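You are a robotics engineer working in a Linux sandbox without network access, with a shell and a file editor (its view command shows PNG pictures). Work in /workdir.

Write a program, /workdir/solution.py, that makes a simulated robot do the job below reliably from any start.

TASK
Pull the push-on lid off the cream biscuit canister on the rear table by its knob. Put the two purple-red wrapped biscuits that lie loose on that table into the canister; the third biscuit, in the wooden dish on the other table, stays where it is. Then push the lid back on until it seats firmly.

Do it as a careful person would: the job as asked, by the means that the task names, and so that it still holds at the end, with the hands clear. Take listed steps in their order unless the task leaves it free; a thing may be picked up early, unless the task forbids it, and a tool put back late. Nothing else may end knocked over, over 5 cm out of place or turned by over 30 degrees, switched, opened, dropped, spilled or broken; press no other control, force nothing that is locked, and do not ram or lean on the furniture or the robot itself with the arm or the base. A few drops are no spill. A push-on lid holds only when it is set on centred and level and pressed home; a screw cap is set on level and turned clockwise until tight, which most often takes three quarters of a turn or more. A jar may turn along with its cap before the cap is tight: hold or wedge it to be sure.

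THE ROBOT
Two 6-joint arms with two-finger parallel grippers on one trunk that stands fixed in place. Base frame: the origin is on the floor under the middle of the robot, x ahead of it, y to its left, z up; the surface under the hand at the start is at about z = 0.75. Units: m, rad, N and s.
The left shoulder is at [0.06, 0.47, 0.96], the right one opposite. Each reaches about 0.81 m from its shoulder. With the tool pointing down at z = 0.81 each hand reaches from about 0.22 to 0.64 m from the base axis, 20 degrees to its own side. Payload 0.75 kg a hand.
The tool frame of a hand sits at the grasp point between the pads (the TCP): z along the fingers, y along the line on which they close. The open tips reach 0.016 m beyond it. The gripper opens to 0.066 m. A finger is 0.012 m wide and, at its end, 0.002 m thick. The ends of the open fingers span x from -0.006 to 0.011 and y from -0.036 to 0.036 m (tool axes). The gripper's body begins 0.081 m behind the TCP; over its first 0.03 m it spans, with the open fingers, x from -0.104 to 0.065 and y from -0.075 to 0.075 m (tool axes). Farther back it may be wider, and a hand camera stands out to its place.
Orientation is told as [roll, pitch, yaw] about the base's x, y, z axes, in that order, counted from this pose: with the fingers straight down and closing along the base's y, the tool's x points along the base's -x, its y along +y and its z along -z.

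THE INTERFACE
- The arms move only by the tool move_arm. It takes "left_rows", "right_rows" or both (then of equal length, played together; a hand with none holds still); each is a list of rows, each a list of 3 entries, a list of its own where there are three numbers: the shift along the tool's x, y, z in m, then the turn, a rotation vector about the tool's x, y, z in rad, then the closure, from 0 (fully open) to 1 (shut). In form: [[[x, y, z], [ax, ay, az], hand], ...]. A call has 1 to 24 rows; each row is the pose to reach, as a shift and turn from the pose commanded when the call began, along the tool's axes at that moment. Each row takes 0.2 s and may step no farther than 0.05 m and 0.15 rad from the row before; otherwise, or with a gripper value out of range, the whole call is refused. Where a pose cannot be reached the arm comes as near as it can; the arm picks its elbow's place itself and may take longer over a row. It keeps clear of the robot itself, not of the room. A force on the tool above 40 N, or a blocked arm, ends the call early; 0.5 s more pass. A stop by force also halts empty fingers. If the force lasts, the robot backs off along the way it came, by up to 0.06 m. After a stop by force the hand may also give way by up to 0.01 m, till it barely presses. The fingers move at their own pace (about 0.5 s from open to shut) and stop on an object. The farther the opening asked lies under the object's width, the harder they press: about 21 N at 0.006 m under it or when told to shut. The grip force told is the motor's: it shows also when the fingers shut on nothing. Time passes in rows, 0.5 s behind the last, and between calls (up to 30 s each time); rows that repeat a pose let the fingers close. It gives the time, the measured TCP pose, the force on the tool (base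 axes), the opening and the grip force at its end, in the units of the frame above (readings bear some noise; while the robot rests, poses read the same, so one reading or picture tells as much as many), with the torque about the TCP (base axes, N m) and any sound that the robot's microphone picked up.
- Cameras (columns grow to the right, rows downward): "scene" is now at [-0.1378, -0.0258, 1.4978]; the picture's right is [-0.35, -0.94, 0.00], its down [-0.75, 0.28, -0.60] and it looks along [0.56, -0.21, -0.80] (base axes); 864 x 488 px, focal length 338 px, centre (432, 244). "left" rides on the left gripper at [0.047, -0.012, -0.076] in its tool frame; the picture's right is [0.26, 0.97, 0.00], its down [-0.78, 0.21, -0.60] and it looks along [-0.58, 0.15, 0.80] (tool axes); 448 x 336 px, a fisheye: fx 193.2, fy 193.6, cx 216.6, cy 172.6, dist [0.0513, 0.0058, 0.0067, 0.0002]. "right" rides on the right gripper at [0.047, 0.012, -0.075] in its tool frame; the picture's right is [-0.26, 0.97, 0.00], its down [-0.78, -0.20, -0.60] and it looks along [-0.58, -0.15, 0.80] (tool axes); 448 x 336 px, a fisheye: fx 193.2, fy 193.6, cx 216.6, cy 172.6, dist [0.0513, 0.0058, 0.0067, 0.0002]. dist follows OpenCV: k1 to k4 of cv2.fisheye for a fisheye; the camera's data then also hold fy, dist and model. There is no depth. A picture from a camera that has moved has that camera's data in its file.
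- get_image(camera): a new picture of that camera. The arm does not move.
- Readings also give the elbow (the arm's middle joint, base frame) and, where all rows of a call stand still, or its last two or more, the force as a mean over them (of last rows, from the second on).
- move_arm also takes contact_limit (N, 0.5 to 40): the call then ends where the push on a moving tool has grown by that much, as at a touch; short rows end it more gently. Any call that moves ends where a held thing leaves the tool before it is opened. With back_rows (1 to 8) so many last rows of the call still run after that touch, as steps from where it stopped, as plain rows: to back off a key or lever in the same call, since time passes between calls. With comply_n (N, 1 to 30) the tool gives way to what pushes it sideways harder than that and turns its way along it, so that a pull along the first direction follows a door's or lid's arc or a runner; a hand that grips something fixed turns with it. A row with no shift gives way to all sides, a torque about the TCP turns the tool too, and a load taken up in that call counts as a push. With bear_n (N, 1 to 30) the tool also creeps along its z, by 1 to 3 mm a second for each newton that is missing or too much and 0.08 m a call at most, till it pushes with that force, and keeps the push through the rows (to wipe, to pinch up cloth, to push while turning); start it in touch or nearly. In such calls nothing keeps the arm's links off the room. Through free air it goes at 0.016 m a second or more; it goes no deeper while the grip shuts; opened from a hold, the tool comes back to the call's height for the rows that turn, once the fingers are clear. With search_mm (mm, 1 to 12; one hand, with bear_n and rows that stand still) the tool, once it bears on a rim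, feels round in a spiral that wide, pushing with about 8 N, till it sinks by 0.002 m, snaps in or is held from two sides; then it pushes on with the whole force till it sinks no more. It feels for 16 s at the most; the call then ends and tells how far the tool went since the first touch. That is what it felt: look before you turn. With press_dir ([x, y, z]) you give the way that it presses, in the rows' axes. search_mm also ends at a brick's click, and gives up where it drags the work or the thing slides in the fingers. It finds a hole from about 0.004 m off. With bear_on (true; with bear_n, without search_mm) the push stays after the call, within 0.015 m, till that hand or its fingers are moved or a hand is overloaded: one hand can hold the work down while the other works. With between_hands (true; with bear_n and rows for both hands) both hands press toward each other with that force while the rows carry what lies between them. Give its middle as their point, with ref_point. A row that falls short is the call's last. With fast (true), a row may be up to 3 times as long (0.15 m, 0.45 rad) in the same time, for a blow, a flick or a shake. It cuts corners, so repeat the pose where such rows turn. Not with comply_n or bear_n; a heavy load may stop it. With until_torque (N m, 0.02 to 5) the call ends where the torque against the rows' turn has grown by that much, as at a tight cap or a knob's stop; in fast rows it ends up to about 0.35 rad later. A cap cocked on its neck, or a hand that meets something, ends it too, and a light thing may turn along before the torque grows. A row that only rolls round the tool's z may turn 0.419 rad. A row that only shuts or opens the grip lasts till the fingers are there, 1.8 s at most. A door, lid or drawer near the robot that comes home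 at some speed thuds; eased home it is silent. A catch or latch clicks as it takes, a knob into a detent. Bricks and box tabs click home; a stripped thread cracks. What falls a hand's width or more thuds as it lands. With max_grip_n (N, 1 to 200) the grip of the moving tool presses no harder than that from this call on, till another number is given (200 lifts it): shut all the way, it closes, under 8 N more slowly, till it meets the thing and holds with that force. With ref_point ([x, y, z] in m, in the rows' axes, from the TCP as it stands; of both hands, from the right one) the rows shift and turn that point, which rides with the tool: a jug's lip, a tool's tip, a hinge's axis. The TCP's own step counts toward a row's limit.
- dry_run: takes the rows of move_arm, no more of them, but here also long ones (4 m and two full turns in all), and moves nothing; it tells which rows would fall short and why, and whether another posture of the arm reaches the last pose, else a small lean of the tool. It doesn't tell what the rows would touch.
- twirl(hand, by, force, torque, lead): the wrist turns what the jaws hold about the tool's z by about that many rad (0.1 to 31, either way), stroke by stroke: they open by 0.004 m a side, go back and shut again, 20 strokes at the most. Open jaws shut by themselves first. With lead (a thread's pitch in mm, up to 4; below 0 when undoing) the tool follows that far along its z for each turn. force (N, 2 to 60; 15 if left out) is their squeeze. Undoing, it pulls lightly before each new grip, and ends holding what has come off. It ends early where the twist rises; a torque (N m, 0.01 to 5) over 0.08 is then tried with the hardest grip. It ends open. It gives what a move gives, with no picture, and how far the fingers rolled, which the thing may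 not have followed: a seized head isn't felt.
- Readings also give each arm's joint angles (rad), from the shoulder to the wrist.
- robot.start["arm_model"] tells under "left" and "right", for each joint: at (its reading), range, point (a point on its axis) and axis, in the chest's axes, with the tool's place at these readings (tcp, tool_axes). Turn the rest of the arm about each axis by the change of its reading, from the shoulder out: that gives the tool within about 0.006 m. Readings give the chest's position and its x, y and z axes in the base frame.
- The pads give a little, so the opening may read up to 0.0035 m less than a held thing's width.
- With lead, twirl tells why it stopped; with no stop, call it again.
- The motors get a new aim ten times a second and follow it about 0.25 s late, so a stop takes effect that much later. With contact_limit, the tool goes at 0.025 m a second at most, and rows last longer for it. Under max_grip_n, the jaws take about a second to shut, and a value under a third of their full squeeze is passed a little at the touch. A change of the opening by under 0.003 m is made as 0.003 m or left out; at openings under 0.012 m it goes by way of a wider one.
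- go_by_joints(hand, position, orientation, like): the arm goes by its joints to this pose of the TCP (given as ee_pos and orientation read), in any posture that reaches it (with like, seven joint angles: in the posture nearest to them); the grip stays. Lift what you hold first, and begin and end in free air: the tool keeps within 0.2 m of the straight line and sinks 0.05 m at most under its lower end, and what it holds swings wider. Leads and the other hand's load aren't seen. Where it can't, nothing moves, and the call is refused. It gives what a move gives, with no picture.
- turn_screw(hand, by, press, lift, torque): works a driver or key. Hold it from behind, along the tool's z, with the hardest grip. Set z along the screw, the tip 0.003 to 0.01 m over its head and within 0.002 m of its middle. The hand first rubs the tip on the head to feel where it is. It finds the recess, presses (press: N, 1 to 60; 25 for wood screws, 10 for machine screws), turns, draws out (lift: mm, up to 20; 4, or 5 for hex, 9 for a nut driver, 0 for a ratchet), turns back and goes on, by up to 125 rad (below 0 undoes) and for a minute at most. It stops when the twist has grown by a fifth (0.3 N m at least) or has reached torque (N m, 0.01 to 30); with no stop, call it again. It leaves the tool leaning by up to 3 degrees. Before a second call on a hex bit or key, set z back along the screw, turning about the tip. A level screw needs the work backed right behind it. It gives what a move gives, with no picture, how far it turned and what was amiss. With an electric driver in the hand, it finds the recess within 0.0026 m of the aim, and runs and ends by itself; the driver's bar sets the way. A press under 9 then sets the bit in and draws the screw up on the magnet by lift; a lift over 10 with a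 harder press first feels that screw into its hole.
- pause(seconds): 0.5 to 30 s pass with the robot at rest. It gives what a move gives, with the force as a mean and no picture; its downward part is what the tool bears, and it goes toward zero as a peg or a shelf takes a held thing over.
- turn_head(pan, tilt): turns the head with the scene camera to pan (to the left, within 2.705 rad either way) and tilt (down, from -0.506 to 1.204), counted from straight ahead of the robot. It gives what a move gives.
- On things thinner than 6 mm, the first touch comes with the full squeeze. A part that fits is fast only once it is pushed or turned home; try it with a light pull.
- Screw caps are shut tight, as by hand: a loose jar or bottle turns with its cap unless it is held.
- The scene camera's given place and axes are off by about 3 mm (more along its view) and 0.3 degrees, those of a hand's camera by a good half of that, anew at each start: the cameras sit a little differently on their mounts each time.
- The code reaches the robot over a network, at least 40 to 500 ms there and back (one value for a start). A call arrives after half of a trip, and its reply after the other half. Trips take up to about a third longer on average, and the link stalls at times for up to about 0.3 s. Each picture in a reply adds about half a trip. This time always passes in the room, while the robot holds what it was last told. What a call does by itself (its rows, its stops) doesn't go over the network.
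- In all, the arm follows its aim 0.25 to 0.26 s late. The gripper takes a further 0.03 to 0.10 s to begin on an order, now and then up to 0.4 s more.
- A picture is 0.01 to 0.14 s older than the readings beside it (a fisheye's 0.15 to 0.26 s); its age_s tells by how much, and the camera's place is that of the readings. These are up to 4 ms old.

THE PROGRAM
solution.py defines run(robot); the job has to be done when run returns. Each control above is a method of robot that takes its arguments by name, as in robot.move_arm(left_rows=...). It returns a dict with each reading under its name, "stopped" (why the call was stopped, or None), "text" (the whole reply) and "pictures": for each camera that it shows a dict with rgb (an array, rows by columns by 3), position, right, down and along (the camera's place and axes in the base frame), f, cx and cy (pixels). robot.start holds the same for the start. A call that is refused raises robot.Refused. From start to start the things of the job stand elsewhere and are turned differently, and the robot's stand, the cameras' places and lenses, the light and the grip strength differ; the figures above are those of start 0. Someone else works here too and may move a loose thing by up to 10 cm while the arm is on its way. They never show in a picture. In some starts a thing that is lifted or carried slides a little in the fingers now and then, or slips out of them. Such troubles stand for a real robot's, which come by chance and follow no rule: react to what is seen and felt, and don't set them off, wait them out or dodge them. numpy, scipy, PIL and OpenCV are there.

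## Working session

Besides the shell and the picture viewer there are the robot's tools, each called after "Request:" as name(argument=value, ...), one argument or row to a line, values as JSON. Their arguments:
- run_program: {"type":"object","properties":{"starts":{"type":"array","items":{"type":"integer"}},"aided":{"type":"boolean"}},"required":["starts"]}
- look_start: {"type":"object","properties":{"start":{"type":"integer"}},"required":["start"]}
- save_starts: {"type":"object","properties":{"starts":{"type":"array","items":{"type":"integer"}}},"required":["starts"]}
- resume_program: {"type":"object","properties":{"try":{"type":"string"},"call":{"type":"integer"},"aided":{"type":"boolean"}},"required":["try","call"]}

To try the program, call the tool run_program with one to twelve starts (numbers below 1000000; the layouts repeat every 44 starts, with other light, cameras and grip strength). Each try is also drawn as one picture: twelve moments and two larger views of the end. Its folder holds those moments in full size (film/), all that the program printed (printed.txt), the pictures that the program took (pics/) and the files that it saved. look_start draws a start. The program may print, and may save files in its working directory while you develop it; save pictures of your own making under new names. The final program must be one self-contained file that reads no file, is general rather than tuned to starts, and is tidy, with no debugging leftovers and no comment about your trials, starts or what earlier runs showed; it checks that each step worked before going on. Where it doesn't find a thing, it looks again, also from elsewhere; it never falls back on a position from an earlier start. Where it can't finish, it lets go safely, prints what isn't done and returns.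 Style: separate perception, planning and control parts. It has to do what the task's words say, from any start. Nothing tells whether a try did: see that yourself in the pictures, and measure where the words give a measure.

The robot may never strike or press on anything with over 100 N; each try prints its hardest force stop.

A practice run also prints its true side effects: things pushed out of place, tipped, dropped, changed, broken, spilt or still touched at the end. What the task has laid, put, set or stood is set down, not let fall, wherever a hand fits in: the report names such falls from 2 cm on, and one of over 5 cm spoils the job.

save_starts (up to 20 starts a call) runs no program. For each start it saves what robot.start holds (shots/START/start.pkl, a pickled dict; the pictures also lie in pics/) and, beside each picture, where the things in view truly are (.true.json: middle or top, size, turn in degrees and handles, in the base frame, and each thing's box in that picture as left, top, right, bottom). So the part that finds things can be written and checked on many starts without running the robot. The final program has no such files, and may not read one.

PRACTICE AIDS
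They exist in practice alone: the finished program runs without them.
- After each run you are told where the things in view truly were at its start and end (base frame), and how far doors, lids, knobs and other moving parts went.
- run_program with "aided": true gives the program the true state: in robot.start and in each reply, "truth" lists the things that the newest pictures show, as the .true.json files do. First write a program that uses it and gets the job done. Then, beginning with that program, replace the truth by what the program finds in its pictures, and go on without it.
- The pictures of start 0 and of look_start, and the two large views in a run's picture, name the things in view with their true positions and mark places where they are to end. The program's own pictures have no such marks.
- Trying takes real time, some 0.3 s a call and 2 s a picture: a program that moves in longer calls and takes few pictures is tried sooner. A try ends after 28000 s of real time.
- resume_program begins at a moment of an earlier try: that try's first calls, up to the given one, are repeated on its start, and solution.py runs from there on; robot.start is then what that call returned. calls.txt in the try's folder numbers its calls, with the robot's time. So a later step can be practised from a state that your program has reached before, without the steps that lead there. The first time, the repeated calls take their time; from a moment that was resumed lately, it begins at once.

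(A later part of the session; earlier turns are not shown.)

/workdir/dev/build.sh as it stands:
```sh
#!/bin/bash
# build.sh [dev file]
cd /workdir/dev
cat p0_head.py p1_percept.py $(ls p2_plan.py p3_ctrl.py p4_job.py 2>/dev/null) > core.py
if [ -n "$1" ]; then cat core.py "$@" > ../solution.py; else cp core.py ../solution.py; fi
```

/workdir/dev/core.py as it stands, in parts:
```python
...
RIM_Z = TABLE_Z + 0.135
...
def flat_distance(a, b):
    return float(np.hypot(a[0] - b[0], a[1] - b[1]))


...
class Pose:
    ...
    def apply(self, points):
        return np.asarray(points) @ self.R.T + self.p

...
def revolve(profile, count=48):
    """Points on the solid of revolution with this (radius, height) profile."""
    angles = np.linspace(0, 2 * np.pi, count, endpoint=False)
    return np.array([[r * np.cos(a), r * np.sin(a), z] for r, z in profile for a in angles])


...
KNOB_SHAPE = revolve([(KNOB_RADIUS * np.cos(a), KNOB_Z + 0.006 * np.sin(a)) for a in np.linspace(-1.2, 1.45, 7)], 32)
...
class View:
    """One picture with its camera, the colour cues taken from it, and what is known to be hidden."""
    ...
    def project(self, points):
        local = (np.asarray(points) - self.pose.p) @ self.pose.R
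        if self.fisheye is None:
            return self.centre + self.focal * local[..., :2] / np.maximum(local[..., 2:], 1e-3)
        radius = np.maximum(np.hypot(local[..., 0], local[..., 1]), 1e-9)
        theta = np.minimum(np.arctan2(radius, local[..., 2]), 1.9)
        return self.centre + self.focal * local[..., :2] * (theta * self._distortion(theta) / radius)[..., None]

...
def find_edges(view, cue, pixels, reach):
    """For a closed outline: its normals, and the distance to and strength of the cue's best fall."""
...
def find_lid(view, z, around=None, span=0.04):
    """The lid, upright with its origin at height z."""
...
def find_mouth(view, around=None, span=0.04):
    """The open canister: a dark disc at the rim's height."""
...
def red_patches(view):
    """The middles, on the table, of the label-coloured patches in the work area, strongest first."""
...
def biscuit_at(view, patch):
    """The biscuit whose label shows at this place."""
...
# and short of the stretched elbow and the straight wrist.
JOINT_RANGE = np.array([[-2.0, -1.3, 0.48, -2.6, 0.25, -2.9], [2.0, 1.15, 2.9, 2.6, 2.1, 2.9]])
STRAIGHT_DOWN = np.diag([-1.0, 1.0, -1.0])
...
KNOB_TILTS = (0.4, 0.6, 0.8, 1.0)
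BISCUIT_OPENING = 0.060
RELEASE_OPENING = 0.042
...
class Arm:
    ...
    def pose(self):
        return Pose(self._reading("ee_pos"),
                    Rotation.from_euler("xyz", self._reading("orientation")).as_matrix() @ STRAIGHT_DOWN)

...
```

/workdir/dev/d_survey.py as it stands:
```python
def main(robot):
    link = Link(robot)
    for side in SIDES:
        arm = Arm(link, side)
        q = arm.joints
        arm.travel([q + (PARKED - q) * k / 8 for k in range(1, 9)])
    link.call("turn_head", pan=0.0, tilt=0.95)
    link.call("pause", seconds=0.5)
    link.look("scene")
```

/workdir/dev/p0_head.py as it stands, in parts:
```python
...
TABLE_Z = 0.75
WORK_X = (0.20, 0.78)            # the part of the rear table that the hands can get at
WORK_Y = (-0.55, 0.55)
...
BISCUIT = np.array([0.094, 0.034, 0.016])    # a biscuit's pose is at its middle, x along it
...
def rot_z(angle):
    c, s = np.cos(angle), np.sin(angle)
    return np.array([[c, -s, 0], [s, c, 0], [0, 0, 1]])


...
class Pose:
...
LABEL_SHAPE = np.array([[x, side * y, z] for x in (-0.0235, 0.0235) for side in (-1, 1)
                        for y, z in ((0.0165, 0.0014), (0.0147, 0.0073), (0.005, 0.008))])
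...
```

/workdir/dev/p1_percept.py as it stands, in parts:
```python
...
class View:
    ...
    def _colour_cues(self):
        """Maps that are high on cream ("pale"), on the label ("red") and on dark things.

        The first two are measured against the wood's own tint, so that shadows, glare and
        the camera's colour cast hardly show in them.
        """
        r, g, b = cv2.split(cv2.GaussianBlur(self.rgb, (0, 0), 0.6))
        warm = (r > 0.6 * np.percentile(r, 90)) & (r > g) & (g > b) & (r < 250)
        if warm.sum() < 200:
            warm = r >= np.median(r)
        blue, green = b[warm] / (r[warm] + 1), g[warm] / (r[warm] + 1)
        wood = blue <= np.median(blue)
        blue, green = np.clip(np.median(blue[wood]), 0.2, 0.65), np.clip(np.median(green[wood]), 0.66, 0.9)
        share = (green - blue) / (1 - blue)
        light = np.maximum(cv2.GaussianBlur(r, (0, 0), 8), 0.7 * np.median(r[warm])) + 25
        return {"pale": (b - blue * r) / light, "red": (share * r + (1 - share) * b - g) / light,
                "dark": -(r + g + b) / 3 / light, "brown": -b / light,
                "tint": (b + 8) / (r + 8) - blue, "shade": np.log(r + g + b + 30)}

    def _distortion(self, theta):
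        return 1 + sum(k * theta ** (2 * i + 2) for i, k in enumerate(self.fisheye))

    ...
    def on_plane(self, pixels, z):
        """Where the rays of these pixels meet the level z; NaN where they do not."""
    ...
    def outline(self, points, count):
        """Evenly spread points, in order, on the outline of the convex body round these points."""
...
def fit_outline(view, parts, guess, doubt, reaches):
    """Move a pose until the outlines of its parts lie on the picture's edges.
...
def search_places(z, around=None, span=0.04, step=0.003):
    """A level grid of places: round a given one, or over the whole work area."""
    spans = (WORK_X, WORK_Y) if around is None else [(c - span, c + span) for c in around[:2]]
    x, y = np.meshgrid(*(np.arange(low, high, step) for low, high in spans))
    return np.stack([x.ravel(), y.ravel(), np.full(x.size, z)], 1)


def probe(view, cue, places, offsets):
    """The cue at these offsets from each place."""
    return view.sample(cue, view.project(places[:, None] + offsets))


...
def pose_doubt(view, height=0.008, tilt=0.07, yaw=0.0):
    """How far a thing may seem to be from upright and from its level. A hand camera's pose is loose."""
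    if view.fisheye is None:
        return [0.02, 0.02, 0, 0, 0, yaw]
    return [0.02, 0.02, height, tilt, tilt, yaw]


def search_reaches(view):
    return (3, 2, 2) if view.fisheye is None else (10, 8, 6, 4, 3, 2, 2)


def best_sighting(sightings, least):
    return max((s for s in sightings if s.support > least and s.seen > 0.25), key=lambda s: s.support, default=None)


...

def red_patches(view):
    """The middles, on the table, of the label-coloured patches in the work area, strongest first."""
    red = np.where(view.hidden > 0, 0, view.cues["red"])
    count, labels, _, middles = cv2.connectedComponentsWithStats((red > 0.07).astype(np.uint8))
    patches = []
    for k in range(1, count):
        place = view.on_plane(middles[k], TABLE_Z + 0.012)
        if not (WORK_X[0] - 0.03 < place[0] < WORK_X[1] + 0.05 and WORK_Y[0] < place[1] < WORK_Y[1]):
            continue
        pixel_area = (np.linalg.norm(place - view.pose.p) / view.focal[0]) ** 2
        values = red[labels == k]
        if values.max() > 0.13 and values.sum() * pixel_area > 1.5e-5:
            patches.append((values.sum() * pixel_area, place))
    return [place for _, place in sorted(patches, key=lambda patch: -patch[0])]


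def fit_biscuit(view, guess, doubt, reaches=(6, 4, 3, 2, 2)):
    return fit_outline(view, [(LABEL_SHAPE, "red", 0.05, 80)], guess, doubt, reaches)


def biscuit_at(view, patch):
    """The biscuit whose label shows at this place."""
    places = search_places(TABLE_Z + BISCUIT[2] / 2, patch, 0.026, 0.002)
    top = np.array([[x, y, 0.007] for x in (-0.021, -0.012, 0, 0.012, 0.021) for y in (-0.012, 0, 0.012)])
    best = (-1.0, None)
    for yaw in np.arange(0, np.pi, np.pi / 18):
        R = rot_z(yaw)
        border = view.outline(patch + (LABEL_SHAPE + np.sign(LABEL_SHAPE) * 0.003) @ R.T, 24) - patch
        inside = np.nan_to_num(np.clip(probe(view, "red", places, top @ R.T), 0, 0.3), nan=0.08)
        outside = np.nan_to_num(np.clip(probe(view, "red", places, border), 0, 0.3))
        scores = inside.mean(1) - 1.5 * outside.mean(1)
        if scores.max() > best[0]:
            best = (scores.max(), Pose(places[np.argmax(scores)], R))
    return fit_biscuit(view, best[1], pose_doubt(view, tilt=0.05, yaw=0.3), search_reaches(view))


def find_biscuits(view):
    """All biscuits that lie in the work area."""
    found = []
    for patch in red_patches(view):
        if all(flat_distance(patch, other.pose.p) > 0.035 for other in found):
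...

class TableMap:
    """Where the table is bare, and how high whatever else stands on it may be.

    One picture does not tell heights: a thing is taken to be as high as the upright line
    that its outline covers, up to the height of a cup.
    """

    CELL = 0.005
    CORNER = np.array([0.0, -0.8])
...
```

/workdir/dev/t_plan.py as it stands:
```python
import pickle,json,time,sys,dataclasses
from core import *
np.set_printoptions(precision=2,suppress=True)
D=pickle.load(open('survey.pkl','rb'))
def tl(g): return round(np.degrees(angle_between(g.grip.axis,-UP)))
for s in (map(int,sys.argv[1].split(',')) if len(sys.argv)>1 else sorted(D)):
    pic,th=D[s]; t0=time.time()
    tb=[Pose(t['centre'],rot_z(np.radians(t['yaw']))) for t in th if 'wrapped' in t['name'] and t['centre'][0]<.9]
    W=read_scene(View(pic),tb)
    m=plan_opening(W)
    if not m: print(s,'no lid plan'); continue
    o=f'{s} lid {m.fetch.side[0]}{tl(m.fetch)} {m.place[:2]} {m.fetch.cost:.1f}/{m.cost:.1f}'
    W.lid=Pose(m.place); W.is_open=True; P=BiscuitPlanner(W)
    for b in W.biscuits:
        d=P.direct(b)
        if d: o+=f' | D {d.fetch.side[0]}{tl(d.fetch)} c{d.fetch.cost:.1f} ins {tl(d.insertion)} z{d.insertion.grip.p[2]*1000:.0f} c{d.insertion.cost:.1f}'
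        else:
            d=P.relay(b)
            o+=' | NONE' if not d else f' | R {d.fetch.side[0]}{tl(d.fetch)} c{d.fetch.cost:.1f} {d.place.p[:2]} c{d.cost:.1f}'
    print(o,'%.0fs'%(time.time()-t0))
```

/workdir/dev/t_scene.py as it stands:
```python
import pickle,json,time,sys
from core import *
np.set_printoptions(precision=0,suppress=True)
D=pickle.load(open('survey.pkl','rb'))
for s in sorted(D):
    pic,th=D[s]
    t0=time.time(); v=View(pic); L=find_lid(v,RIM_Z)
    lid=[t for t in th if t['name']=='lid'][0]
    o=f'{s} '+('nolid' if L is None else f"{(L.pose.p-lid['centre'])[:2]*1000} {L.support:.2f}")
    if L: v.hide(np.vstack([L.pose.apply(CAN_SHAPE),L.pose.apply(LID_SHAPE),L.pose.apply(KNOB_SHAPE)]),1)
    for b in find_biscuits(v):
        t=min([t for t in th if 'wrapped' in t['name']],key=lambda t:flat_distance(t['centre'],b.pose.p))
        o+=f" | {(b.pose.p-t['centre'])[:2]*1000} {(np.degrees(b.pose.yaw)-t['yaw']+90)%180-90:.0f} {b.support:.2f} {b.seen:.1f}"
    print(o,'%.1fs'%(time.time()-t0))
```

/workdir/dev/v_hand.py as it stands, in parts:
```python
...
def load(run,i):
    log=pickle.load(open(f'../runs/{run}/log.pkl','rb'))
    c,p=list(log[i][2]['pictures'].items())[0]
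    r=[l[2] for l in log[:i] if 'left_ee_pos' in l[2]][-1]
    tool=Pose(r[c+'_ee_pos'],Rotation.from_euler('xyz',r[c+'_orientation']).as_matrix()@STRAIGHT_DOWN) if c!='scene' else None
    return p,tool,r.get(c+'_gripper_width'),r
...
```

```bash
cd /workdir/dev
sed -i 's/JOINT_RANGE = np.array(\[\[-2.0, -1.3, 0.48, -2.6, 0.25, -2.9\]/JOINT_RANGE = np.array([[-2.0, -1.3, 0.48, -2.6, 0.1, -2.9]/; s/BISCUIT_OPENING = 0.060/BISCUIT_OPENING = 0.064/' p2_plan.py; ./build.sh dwrap.py d_survey.py; python t_plan.py 18,17,9,8,22,29
cat > /tmp/d.py <<'E'
import pickle,sys
sys.path.insert(0,'.')
from core import *
D=pickle.load(open('survey.pkl','rb')); ims=[]
for s,k in ((6,1),(12,1),(29,1),(23,1),(22,1),(19,0)):
    pic,th=D[s]; v=View(pic); t=sorted([t for t in th if 'wrapped' in t['name'] and t['centre'][0]<.9],key=lambda t:t['centre'][1])[k]
    c=v.project(np.array(t['centre'])).round().astype(int); sl=np.s_[c[1]-20:c[1]+20,c[0]-24:c[0]+24]
    B=[b for b in (biscuit_at(v,p) for p in red_patches(v)) if flat_distance(b.pose.p,t['centre'])<.05]
    print(s,[(((b.pose.p-t['centre'])*1000).round(),round((np.degrees(b.pose.yaw)-t['yaw']+90)%180-90),round(b.support,2)) for b in B],v.cues['red'][sl].max().round(2),v.cues['pale'][sl].max().round(2))
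    col=[pic['rgb'][sl][:,:,::-1]]+[cv2.cvtColor(np.clip(v.cues[q][sl]*g+o,0,255).astype(np.uint8),cv2.COLOR_GRAY2BGR) for q,g,o in(('red',800,50),('pale',350,50))]
    ims.append(cv2.resize(np.vstack(col),None,fx=6,fy=6,interpolation=cv2.INTER_CUBIC))
cv2.imwrite('../pics/sheet.png',np.hstack(ims))
E
python /tmp/d.py
```

```text
18 lid r23 [ 0.5 -0.4] 0.0/0.6 | D r37 c0.0 ins 26 z-18 c0.5 | R l46 c2.7 [0.35 0.05] c3.5 2s
17 lid l46 [0.38 0.14] 0.0/0.9 | D r37 c0.3 ins 60 z6 c1.8 | R l33 c3.2 [0.41 0.23] c5.1 3s
9 lid r23 [ 0.41 -0.43] 0.0/0.8 | D r37 c0.2 ins 26 z-18 c0.5 | R r46 c2.0 [0.38 0.05] c2.9 2s
8 lid l23 [0.62 0.38] 0.0/0.2 | R r33 c2.0 [ 0.35 -0.31] c3.5 | R l0 c0.0 [0.56 0.32] c0.8 6s
22 lid l23 [0.56 0.26] 0.0/0.0 | R r0 c0.0 [ 0.44 -0.34] c0.7 | R r33 c1.7 [ 0.44 -0.37] c2.7 6s
29 lid l23 [0.38 0.11] 0.0/0.9 | R r32 c0.5 [ 0.38 -0.01] c2.4 | R l9 c1.5 [0.38 0.17] c2.8 2s
6 [(array([-20., -18.,   0.]), -2, np.float64(0.35))] 0.13 0.56
12 [(array([ 1., -5.,  0.]), 1, np.float64(0.57))] 0.17 0.39
29 [(array([-26.,  -7.,   0.]), 0, np.float64(0.46))] 0.17 0.45
23 [(array([6., 5., 0.]), 0, np.float64(0.96))] 0.16 0.26
22 [(array([17., 11.,  0.]), 3, np.float64(0.74))] 0.2 0.36
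19 [(array([ 7., -3.,  0.]), 1, np.float64(1.0))] 0.3 0.59
```

View /workdir/pics/sheet.png

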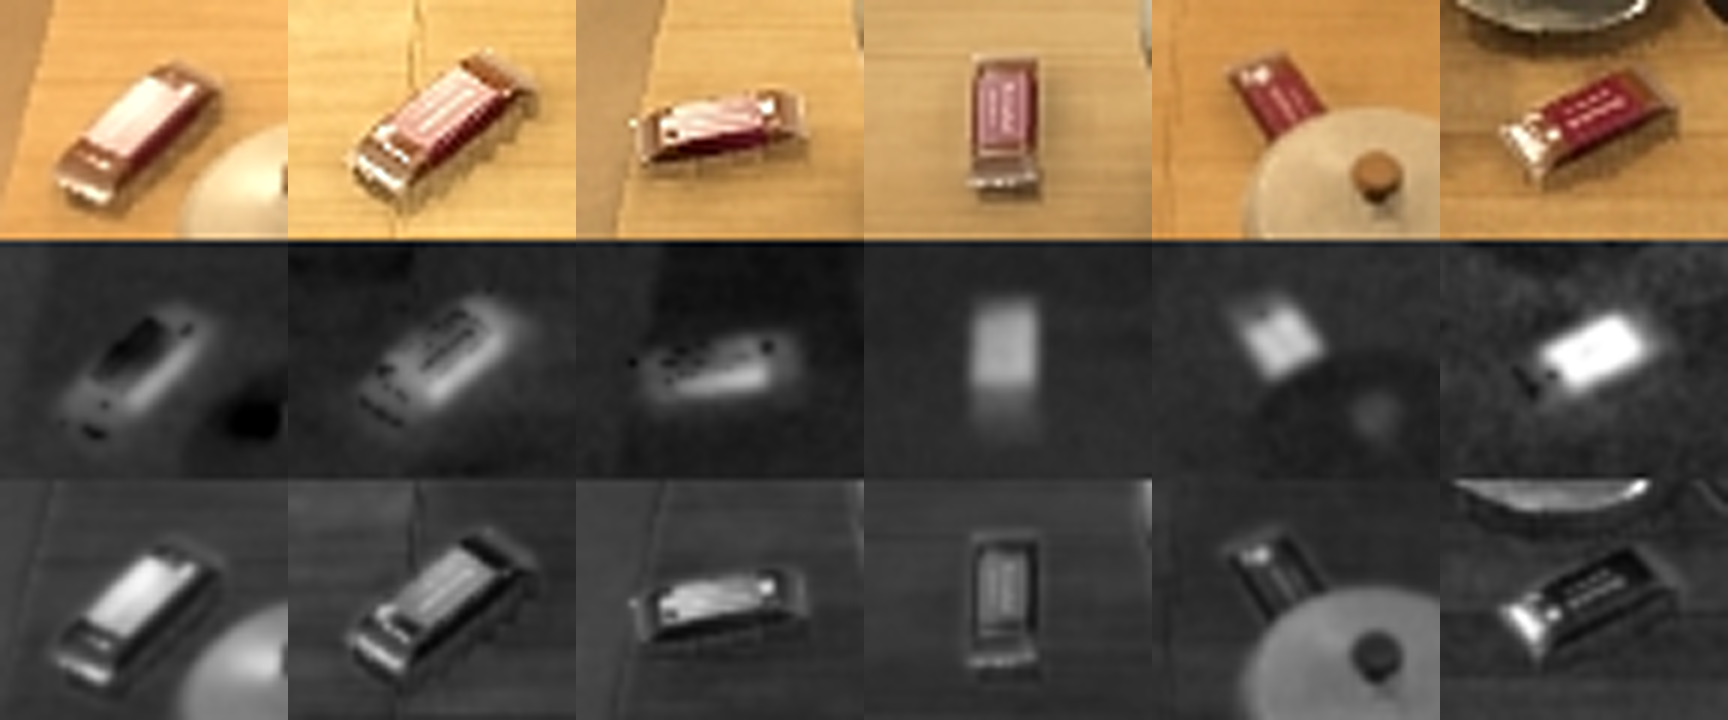

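```bash
cd /workdir/dev
python - <<'E'
s=open('p1_percept.py').read()
a=s.index('        return {"pale"'); b=s.index('    def _distortion')
s=s[:a]+'''        pale, red = (b - blue * r) / light, (share * r + (1 - share) * b - g) / light
        return {"pale": pale, "red": red, "glossy red": red + 0.4 * np.clip(pale - 0.12, 0, 0.35),
                "dark": -(r + g + b) / 3 / light, "brown": -b / light,
                "tint": (b + 8) / (r + 8) - blue, "shade": np.log(r + g + b + 30)}

'''+s[b:]
a=s.index('def red_patches'); b=s.index('class TableMap')
s=s[:a]+'''def red_patches(view):
    """The middles, on the table, of the label-coloured patches in the work area, strongest first."""
    red = np.where(view.hidden > 0, 0, view.cues["red"])
    count, labels, _, middles = cv2.connectedComponentsWithStats((red > 0.06).astype(np.uint8))
    patches = []
    for k in range(1, count):
        place = view.on_plane(middles[k], TABLE_Z + 0.012)
        if not (WORK_X[0] - 0.03 < place[0] < WORK_X[1] + 0.05 and WORK_Y[0] < place[1] < WORK_Y[1]):
            continue
        values = red[labels == k]
        strength = values.sum() * (np.linalg.norm(place - view.pose.p) / view.focal[0]) ** 2
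        if values.max() > 0.10 and strength > 1.0e-5:
            patches.append((strength, place))
    return [place for _, place in sorted(patches, key=lambda patch: -patch[0])]


def fit_label(view, patch, cue):
    """The biscuit whose label shows at this place."""
    middle = np.append(patch[:2], TABLE_Z + BISCUIT[2] / 2)
    places = search_places(middle[2], middle, 0.026, 0.002)
    top = np.array([[x, y, 0.007] for x in (-0.019, -0.010, 0, 0.010, 0.019) for y in (-0.011, 0, 0.011)])
    best = (-np.inf, None)
    for yaw in np.arange(0, np.pi, np.pi / 18):
        R = rot_z(yaw)
        border = view.outline(middle + (LABEL_SHAPE * [1.15, 1.25, 1]) @ R.T, 24) - middle
        inside = np.nan_to_num(np.clip(probe(view, cue, places, top @ R.T), 0, 0.2), nan=0.06)
        outside = np.nan_to_num(np.clip(probe(view, cue, places, border), 0, 0.2))
        scores = inside.mean(1) - 1.2 * outside.mean(1)
        if scores.max() > best[0]:
            best = (scores.max(), Pose(places[np.argmax(scores)], R))
    return fit_outline(view, [(LABEL_SHAPE, cue, 0.04, 80)], best[1],
                       pose_doubt(view, tilt=0.05, yaw=0.3), search_reaches(view))


def find_biscuits(view, around=None, span=0.06):
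    """The biscuits that lie in the work area, or near a place. Glare can turn a label white."""
    found = []
    for patch in red_patches(view):
        if around is not None and flat_distance(patch, around) > span:
            continue
        if all(flat_distance(patch, other.pose.p) > 0.04 for other in found):
            tries = [fit_label(view, patch, "red")]
            if tries[0].support < 0.8:
                tries.append(fit_label(view, patch, "glossy red"))
            found += filter(None, [best_sighting(tries, 0.55)])
    return found


'''+s[b:]
open('p1_percept.py','w').write(s)
E
./build.sh dwrap.py d_survey.py; python t_scene.py | sed 's/ 1\.0 / /g; s/\. / /g; s/\.\]/]/g' | paste - -
```

```text
0 [-4 -5] 0.78 | [-1 -5] -0 1.00 | [-1 -5] -1 0.99 0.6s	1 [-6 -1] 0.81 | [-5 -1] 2 1.00 | [-4  1] 1 1.00 0.4s
2 [-6  1] 0.68 | [-2  3] -1 1.00 | [-1 -1] 1 0.99 0.4s	3 [ 7 -0] 0.85 | [ 4 -2] -1 1.00 | [6 1] -0 0.97 0.4s
4 [-4  2] 0.74 | [-0  1] 0 1.00 | [-1  1] 0 1.00 0.4s	5 [12  0] 0.88 | [ 8 -1] 0 1.00 | [ 7 -4] 1 0.96 0.5s
6 [-4  2] 0.72 | [-2  4] 1 1.00 | [-3 -0] -3 0.97 0.5s	7 [ 4 -1] 0.83 | [ 3 -4] 0 1.00 | [ 3 -1] -1 1.00 0.4s
8 [4 1] 0.80 | [ 6 -0] 2 1.00 | [3 1] 2 1.00 0.4s	9 [-3  4] 0.73 | [-2  3] 0 0.99 | [-0  5] 1 1.00 0.4s
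10 [2 4] 0.75 | [-0  4] 0 1.00 | [4 8] -0 1.00 0.4s	11 [-6 -6] 0.68 | [-5 -7] -1 1.00 | [-6 -7] -1 1.00 0.4s
12 [ 4 -2] 0.72 | [ 7 -3] 1 0.99 | [ 3 -6] -2 0.97 0.5s	13 [-6 -0] 0.67 | [-5 -1] 3 1.00 | [-6 -1] -0 1.00 0.5s
14 [6 0] 0.86 | [ 5 -0] 2 1.00 | [8 1] 0 0.99 0.5s	15 [-1  4] 0.78 | [1 3] 1 0.95 | [1 3] -1 1.00 0.5s
16 [ 4 -0] 0.81 | [ 1 -2] 1 1.00 | [ 5 -1] 0 1.00 0.5s	17 [-2  4] 0.89 | [-0  4] -0 1.00 | [-4  7] 1 1.00 0.5s
18 [-4 -4] 0.71 | [ 1 -5] -0 1.00 | [ 0 -5] -0 1.00 0.5s	19 [7 0] 0.67 | [ 7 -3] 1 1.00 | [6 2] -0 0.97 0.5s
20 [-5  6] 0.81 | [-3  6] -0 0.99 | [-2  6] 0 0.96 0.4s	21 [-4  1] 0.78 | [-2  0] 0 1.00 | [-2  1] 0 1.00 0.5s
22 [1 2] 0.81 | [-1  2] -1 1.00 | [4 4] -1 0.88 0.5 0.5s	23 [4 4] 0.79 | [3 2] -2 1.00 | [6 5] -0 0.96 0.5s
24 [1 0] 0.69 | [0 2] 1 0.86 | [-0  0] -1 1.00 0.4s	25 [ 9 -0] 0.87 | [ 9 -2] 0 1.00 | [9 1] 1 1.00 0.4s
26 [-4  0] 0.74 | [-2 -1] 2 0.99 | [-3 -0] -0 1.00 0.5s	27 [1 8] 0.87 | [0 9] 0 1.00 | [-1  7] -1 0.99 0.5s
28 [9 6] 0.82 | [10  3] -0 1.00 | [10  7] 0 1.00 0.5s	29 [-1  1] 0.68 | [ 2 -1] 1 1.00 0.5s
30 [-4  0] 0.75 | [-2  1] -2 1.00 | [-2 -1] -0 1.00 0.5s	31 [ 9 -0] 0.84 | [ 8 -4] -1 1.00 | [6 1] 1 1.00 0.5s
```

```bash
cd /workdir/dev
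cat > /tmp/d.py <<'E'
import pickle,sys
sys.path.insert(0,'.')
import core
from core import *
D=pickle.load(open('survey.pkl','rb'))
v=View(D[29][0]); 
for p in red_patches(v): print(p,[(round(fit_label(v,p,c).support,2),fit_label(v,p,c).pose.p.round(3)) for c in ('red','glossy red')])
bs=core.best_sighting
def spy(S,l):
    global got; got=sorted([round(float(s.support),2) for s in S],reverse=True); return bs(S,l)
core.best_sighting=spy
o=[]
for s in range(32):
    v=View(D[s][0]); find_lid(v,RIM_Z); a=got; find_mouth(v); b=got; find_lid(v,.764); c=got
    o.append(f'{s}: {a[:2]} m{b[:1]} t{c[:1]}')
for i in range(0,32,4): print(' '.join(o[i:i+4]))
E
python /tmp/d.py
```

```text
[ 0.49327907 -0.09037623  0.762     ] [(np.float64(1.0), array([ 0.495, -0.09 ,  0.758])), (np.float64(1.0), array([ 0.495, -0.09 ,  0.758]))]
[0.59169942 0.23556501 0.762     ] [(np.float64(0.49), array([0.579, 0.236, 0.758])), (np.float64(0.42), array([0.594, 0.233, 0.758]))]
0: [0.78, 0.6] m[0.26] t[0.47] 1: [0.81, 0.68] m[0.34] t[0.42] 2: [0.68, 0.67] m[0.34] t[0.44] 3: [0.85, 0.58] m[0.3] t[0.47]
4: [0.74, 0.59] m[0.43] t[0.51] 5: [0.88, 0.64] m[0.33] t[0.49] 6: [0.72, 0.67] m[0.32] t[0.46] 7: [0.83, 0.66] m[0.33] t[0.42]
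8: [0.8, 0.6] m[0.27] t[0.47] 9: [0.73, 0.59] m[0.37] t[0.46] 10: [0.75, 0.6] m[0.33] t[0.53] 11: [0.68, 0.65] m[0.34] t[0.44]
12: [0.72, 0.62] m[0.4] t[0.59] 13: [0.67, 0.64] m[0.38] t[0.42] 14: [0.86, 0.56] m[0.34] t[0.45] 15: [0.78, 0.59] m[0.38] t[0.33]
16: [0.81, 0.68] m[0.38] t[0.48] 17: [0.89, 0.58] m[0.38] t[0.51] 18: [0.71, 0.58] m[0.53] t[0.53] 19: [0.67, 0.66] m[0.32] t[0.51]
20: [0.81, 0.61] m[0.35] t[0.47] 21: [0.78, 0.5] m[0.37] t[0.55] 22: [0.81, 0.61] m[0.37] t[0.45] 23: [0.79, 0.67] m[0.29] t[0.48]
24: [0.69, 0.49] m[0.37] t[0.48] 25: [0.87, 0.58] m[0.36] t[0.48] 26: [0.74, 0.63] m[0.3] t[0.45] 27: [0.87, 0.61] m[0.33] t[0.38]
28: [0.82, 0.62] m[0.33] t[0.49] 29: [0.68, 0.67] m[0.36] t[0.58] 30: [0.75, 0.71] m[0.32] t[0.53] 31: [0.84, 0.61] m[0.36] t[0.42]
```

```bash
cd /workdir/dev
cat > /tmp/d.py <<'E'
import pickle,sys
sys.path.insert(0,'.')
import core
from core import *
D=pickle.load(open('survey.pkl','rb'))
V=[View(D[s][0]) for s in range(32)]; L=[find_lid(v,RIM_Z) for v in V]
bs=core.best_sighting
def spy(S,l):
    global got; got=S; return bs(S,l)
core.best_sighting=spy
for s in (1,2,11,19,30):
    find_lid(V[s],RIM_Z); print(s,[(round(float(x.support),2),((x.pose.p-L[s].pose.p)[:2]*1000).round().tolist()) for x in got])
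for r,z in ((.056,.001),(.0545,.001),(.053,.001),(.0545,.003),(.053,.004),(.0515,.004)):
    sh=revolve([(r,z),(.01,.013)],72); o=[]
    for v,l in zip(V,L):
        S=fit_outline(v,[(sh,'pale',.04,90),(KNOB_SHAPE,'brown',.06,40)],l.pose,pose_doubt(v),(3,2,2))
        n,g,st,vis=find_edges(v,'pale',v.project(v.outline(S.pose.apply(sh),90)),2)
        n,g2,st2,vis=find_edges(v,'brown',v.project(v.outline(S.pose.apply(KNOB_SHAPE),40)),2)
        o.append((S.support,np.median(g),np.mean(st>.032),np.median(g2),np.mean((st2>.048)&(abs(g2)<1.2))))
    o=np.array(o); print(r,z,o.mean(0).round(2),o.min(0).round(2))
E
python /tmp/d.py
```

```text
1 [(0.81, [0.0, 0.0]), (0.68, [107.0, -169.0]), (0.3, [-74.0, -3.0]), (0.36, [-14.0, -0.0])]
2 [(0.68, [0.0, 0.0]), (0.28, [-81.0, -1.0]), (0.67, [34.0, -109.0]), (0.27, [-14.0, -1.0])]
11 [(0.68, [0.0, 0.0]), (0.65, [9.0, -137.0]), (0.38, [-17.0, -5.0]), (0.38, [313.0, -22.0])]
19 [(0.67, [0.0, 0.0]), (0.66, [-73.0, -134.0]), (0.27, [-19.0, -2.0]), (0.3, [-96.0, 354.0])]
30 [(0.75, [0.0, 0.0]), (0.71, [4.0, -165.0]), (0.38, [282.0, -15.0]), (0.33, [-14.0, -7.0])]
0.056 0.001 [ 0.81 -0.6   0.99  0.05  0.9 ] [ 0.68 -1.    0.84 -0.07  0.85]
0.0545 0.001 [ 0.89 -0.07  0.99 -0.02  0.88] [ 0.72 -0.38  0.89 -0.15  0.82]
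0.053 0.001 [0.91 0.27 0.99 0.03 0.88] [ 0.72 -0.08  0.9  -0.17  0.82]
0.0545 0.003 [ 0.89 -0.13  0.99  0.14  0.92] [ 0.72 -0.51  0.9  -0.04  0.85]
0.053 0.004 [0.9  0.08 1.   0.14 0.92] [ 0.73 -0.22  0.91  0.02  0.85]
0.0515 0.004 [ 0.81  0.29  1.   -0.    0.88] [ 0.65 -0.    0.89 -0.18  0.82]
```

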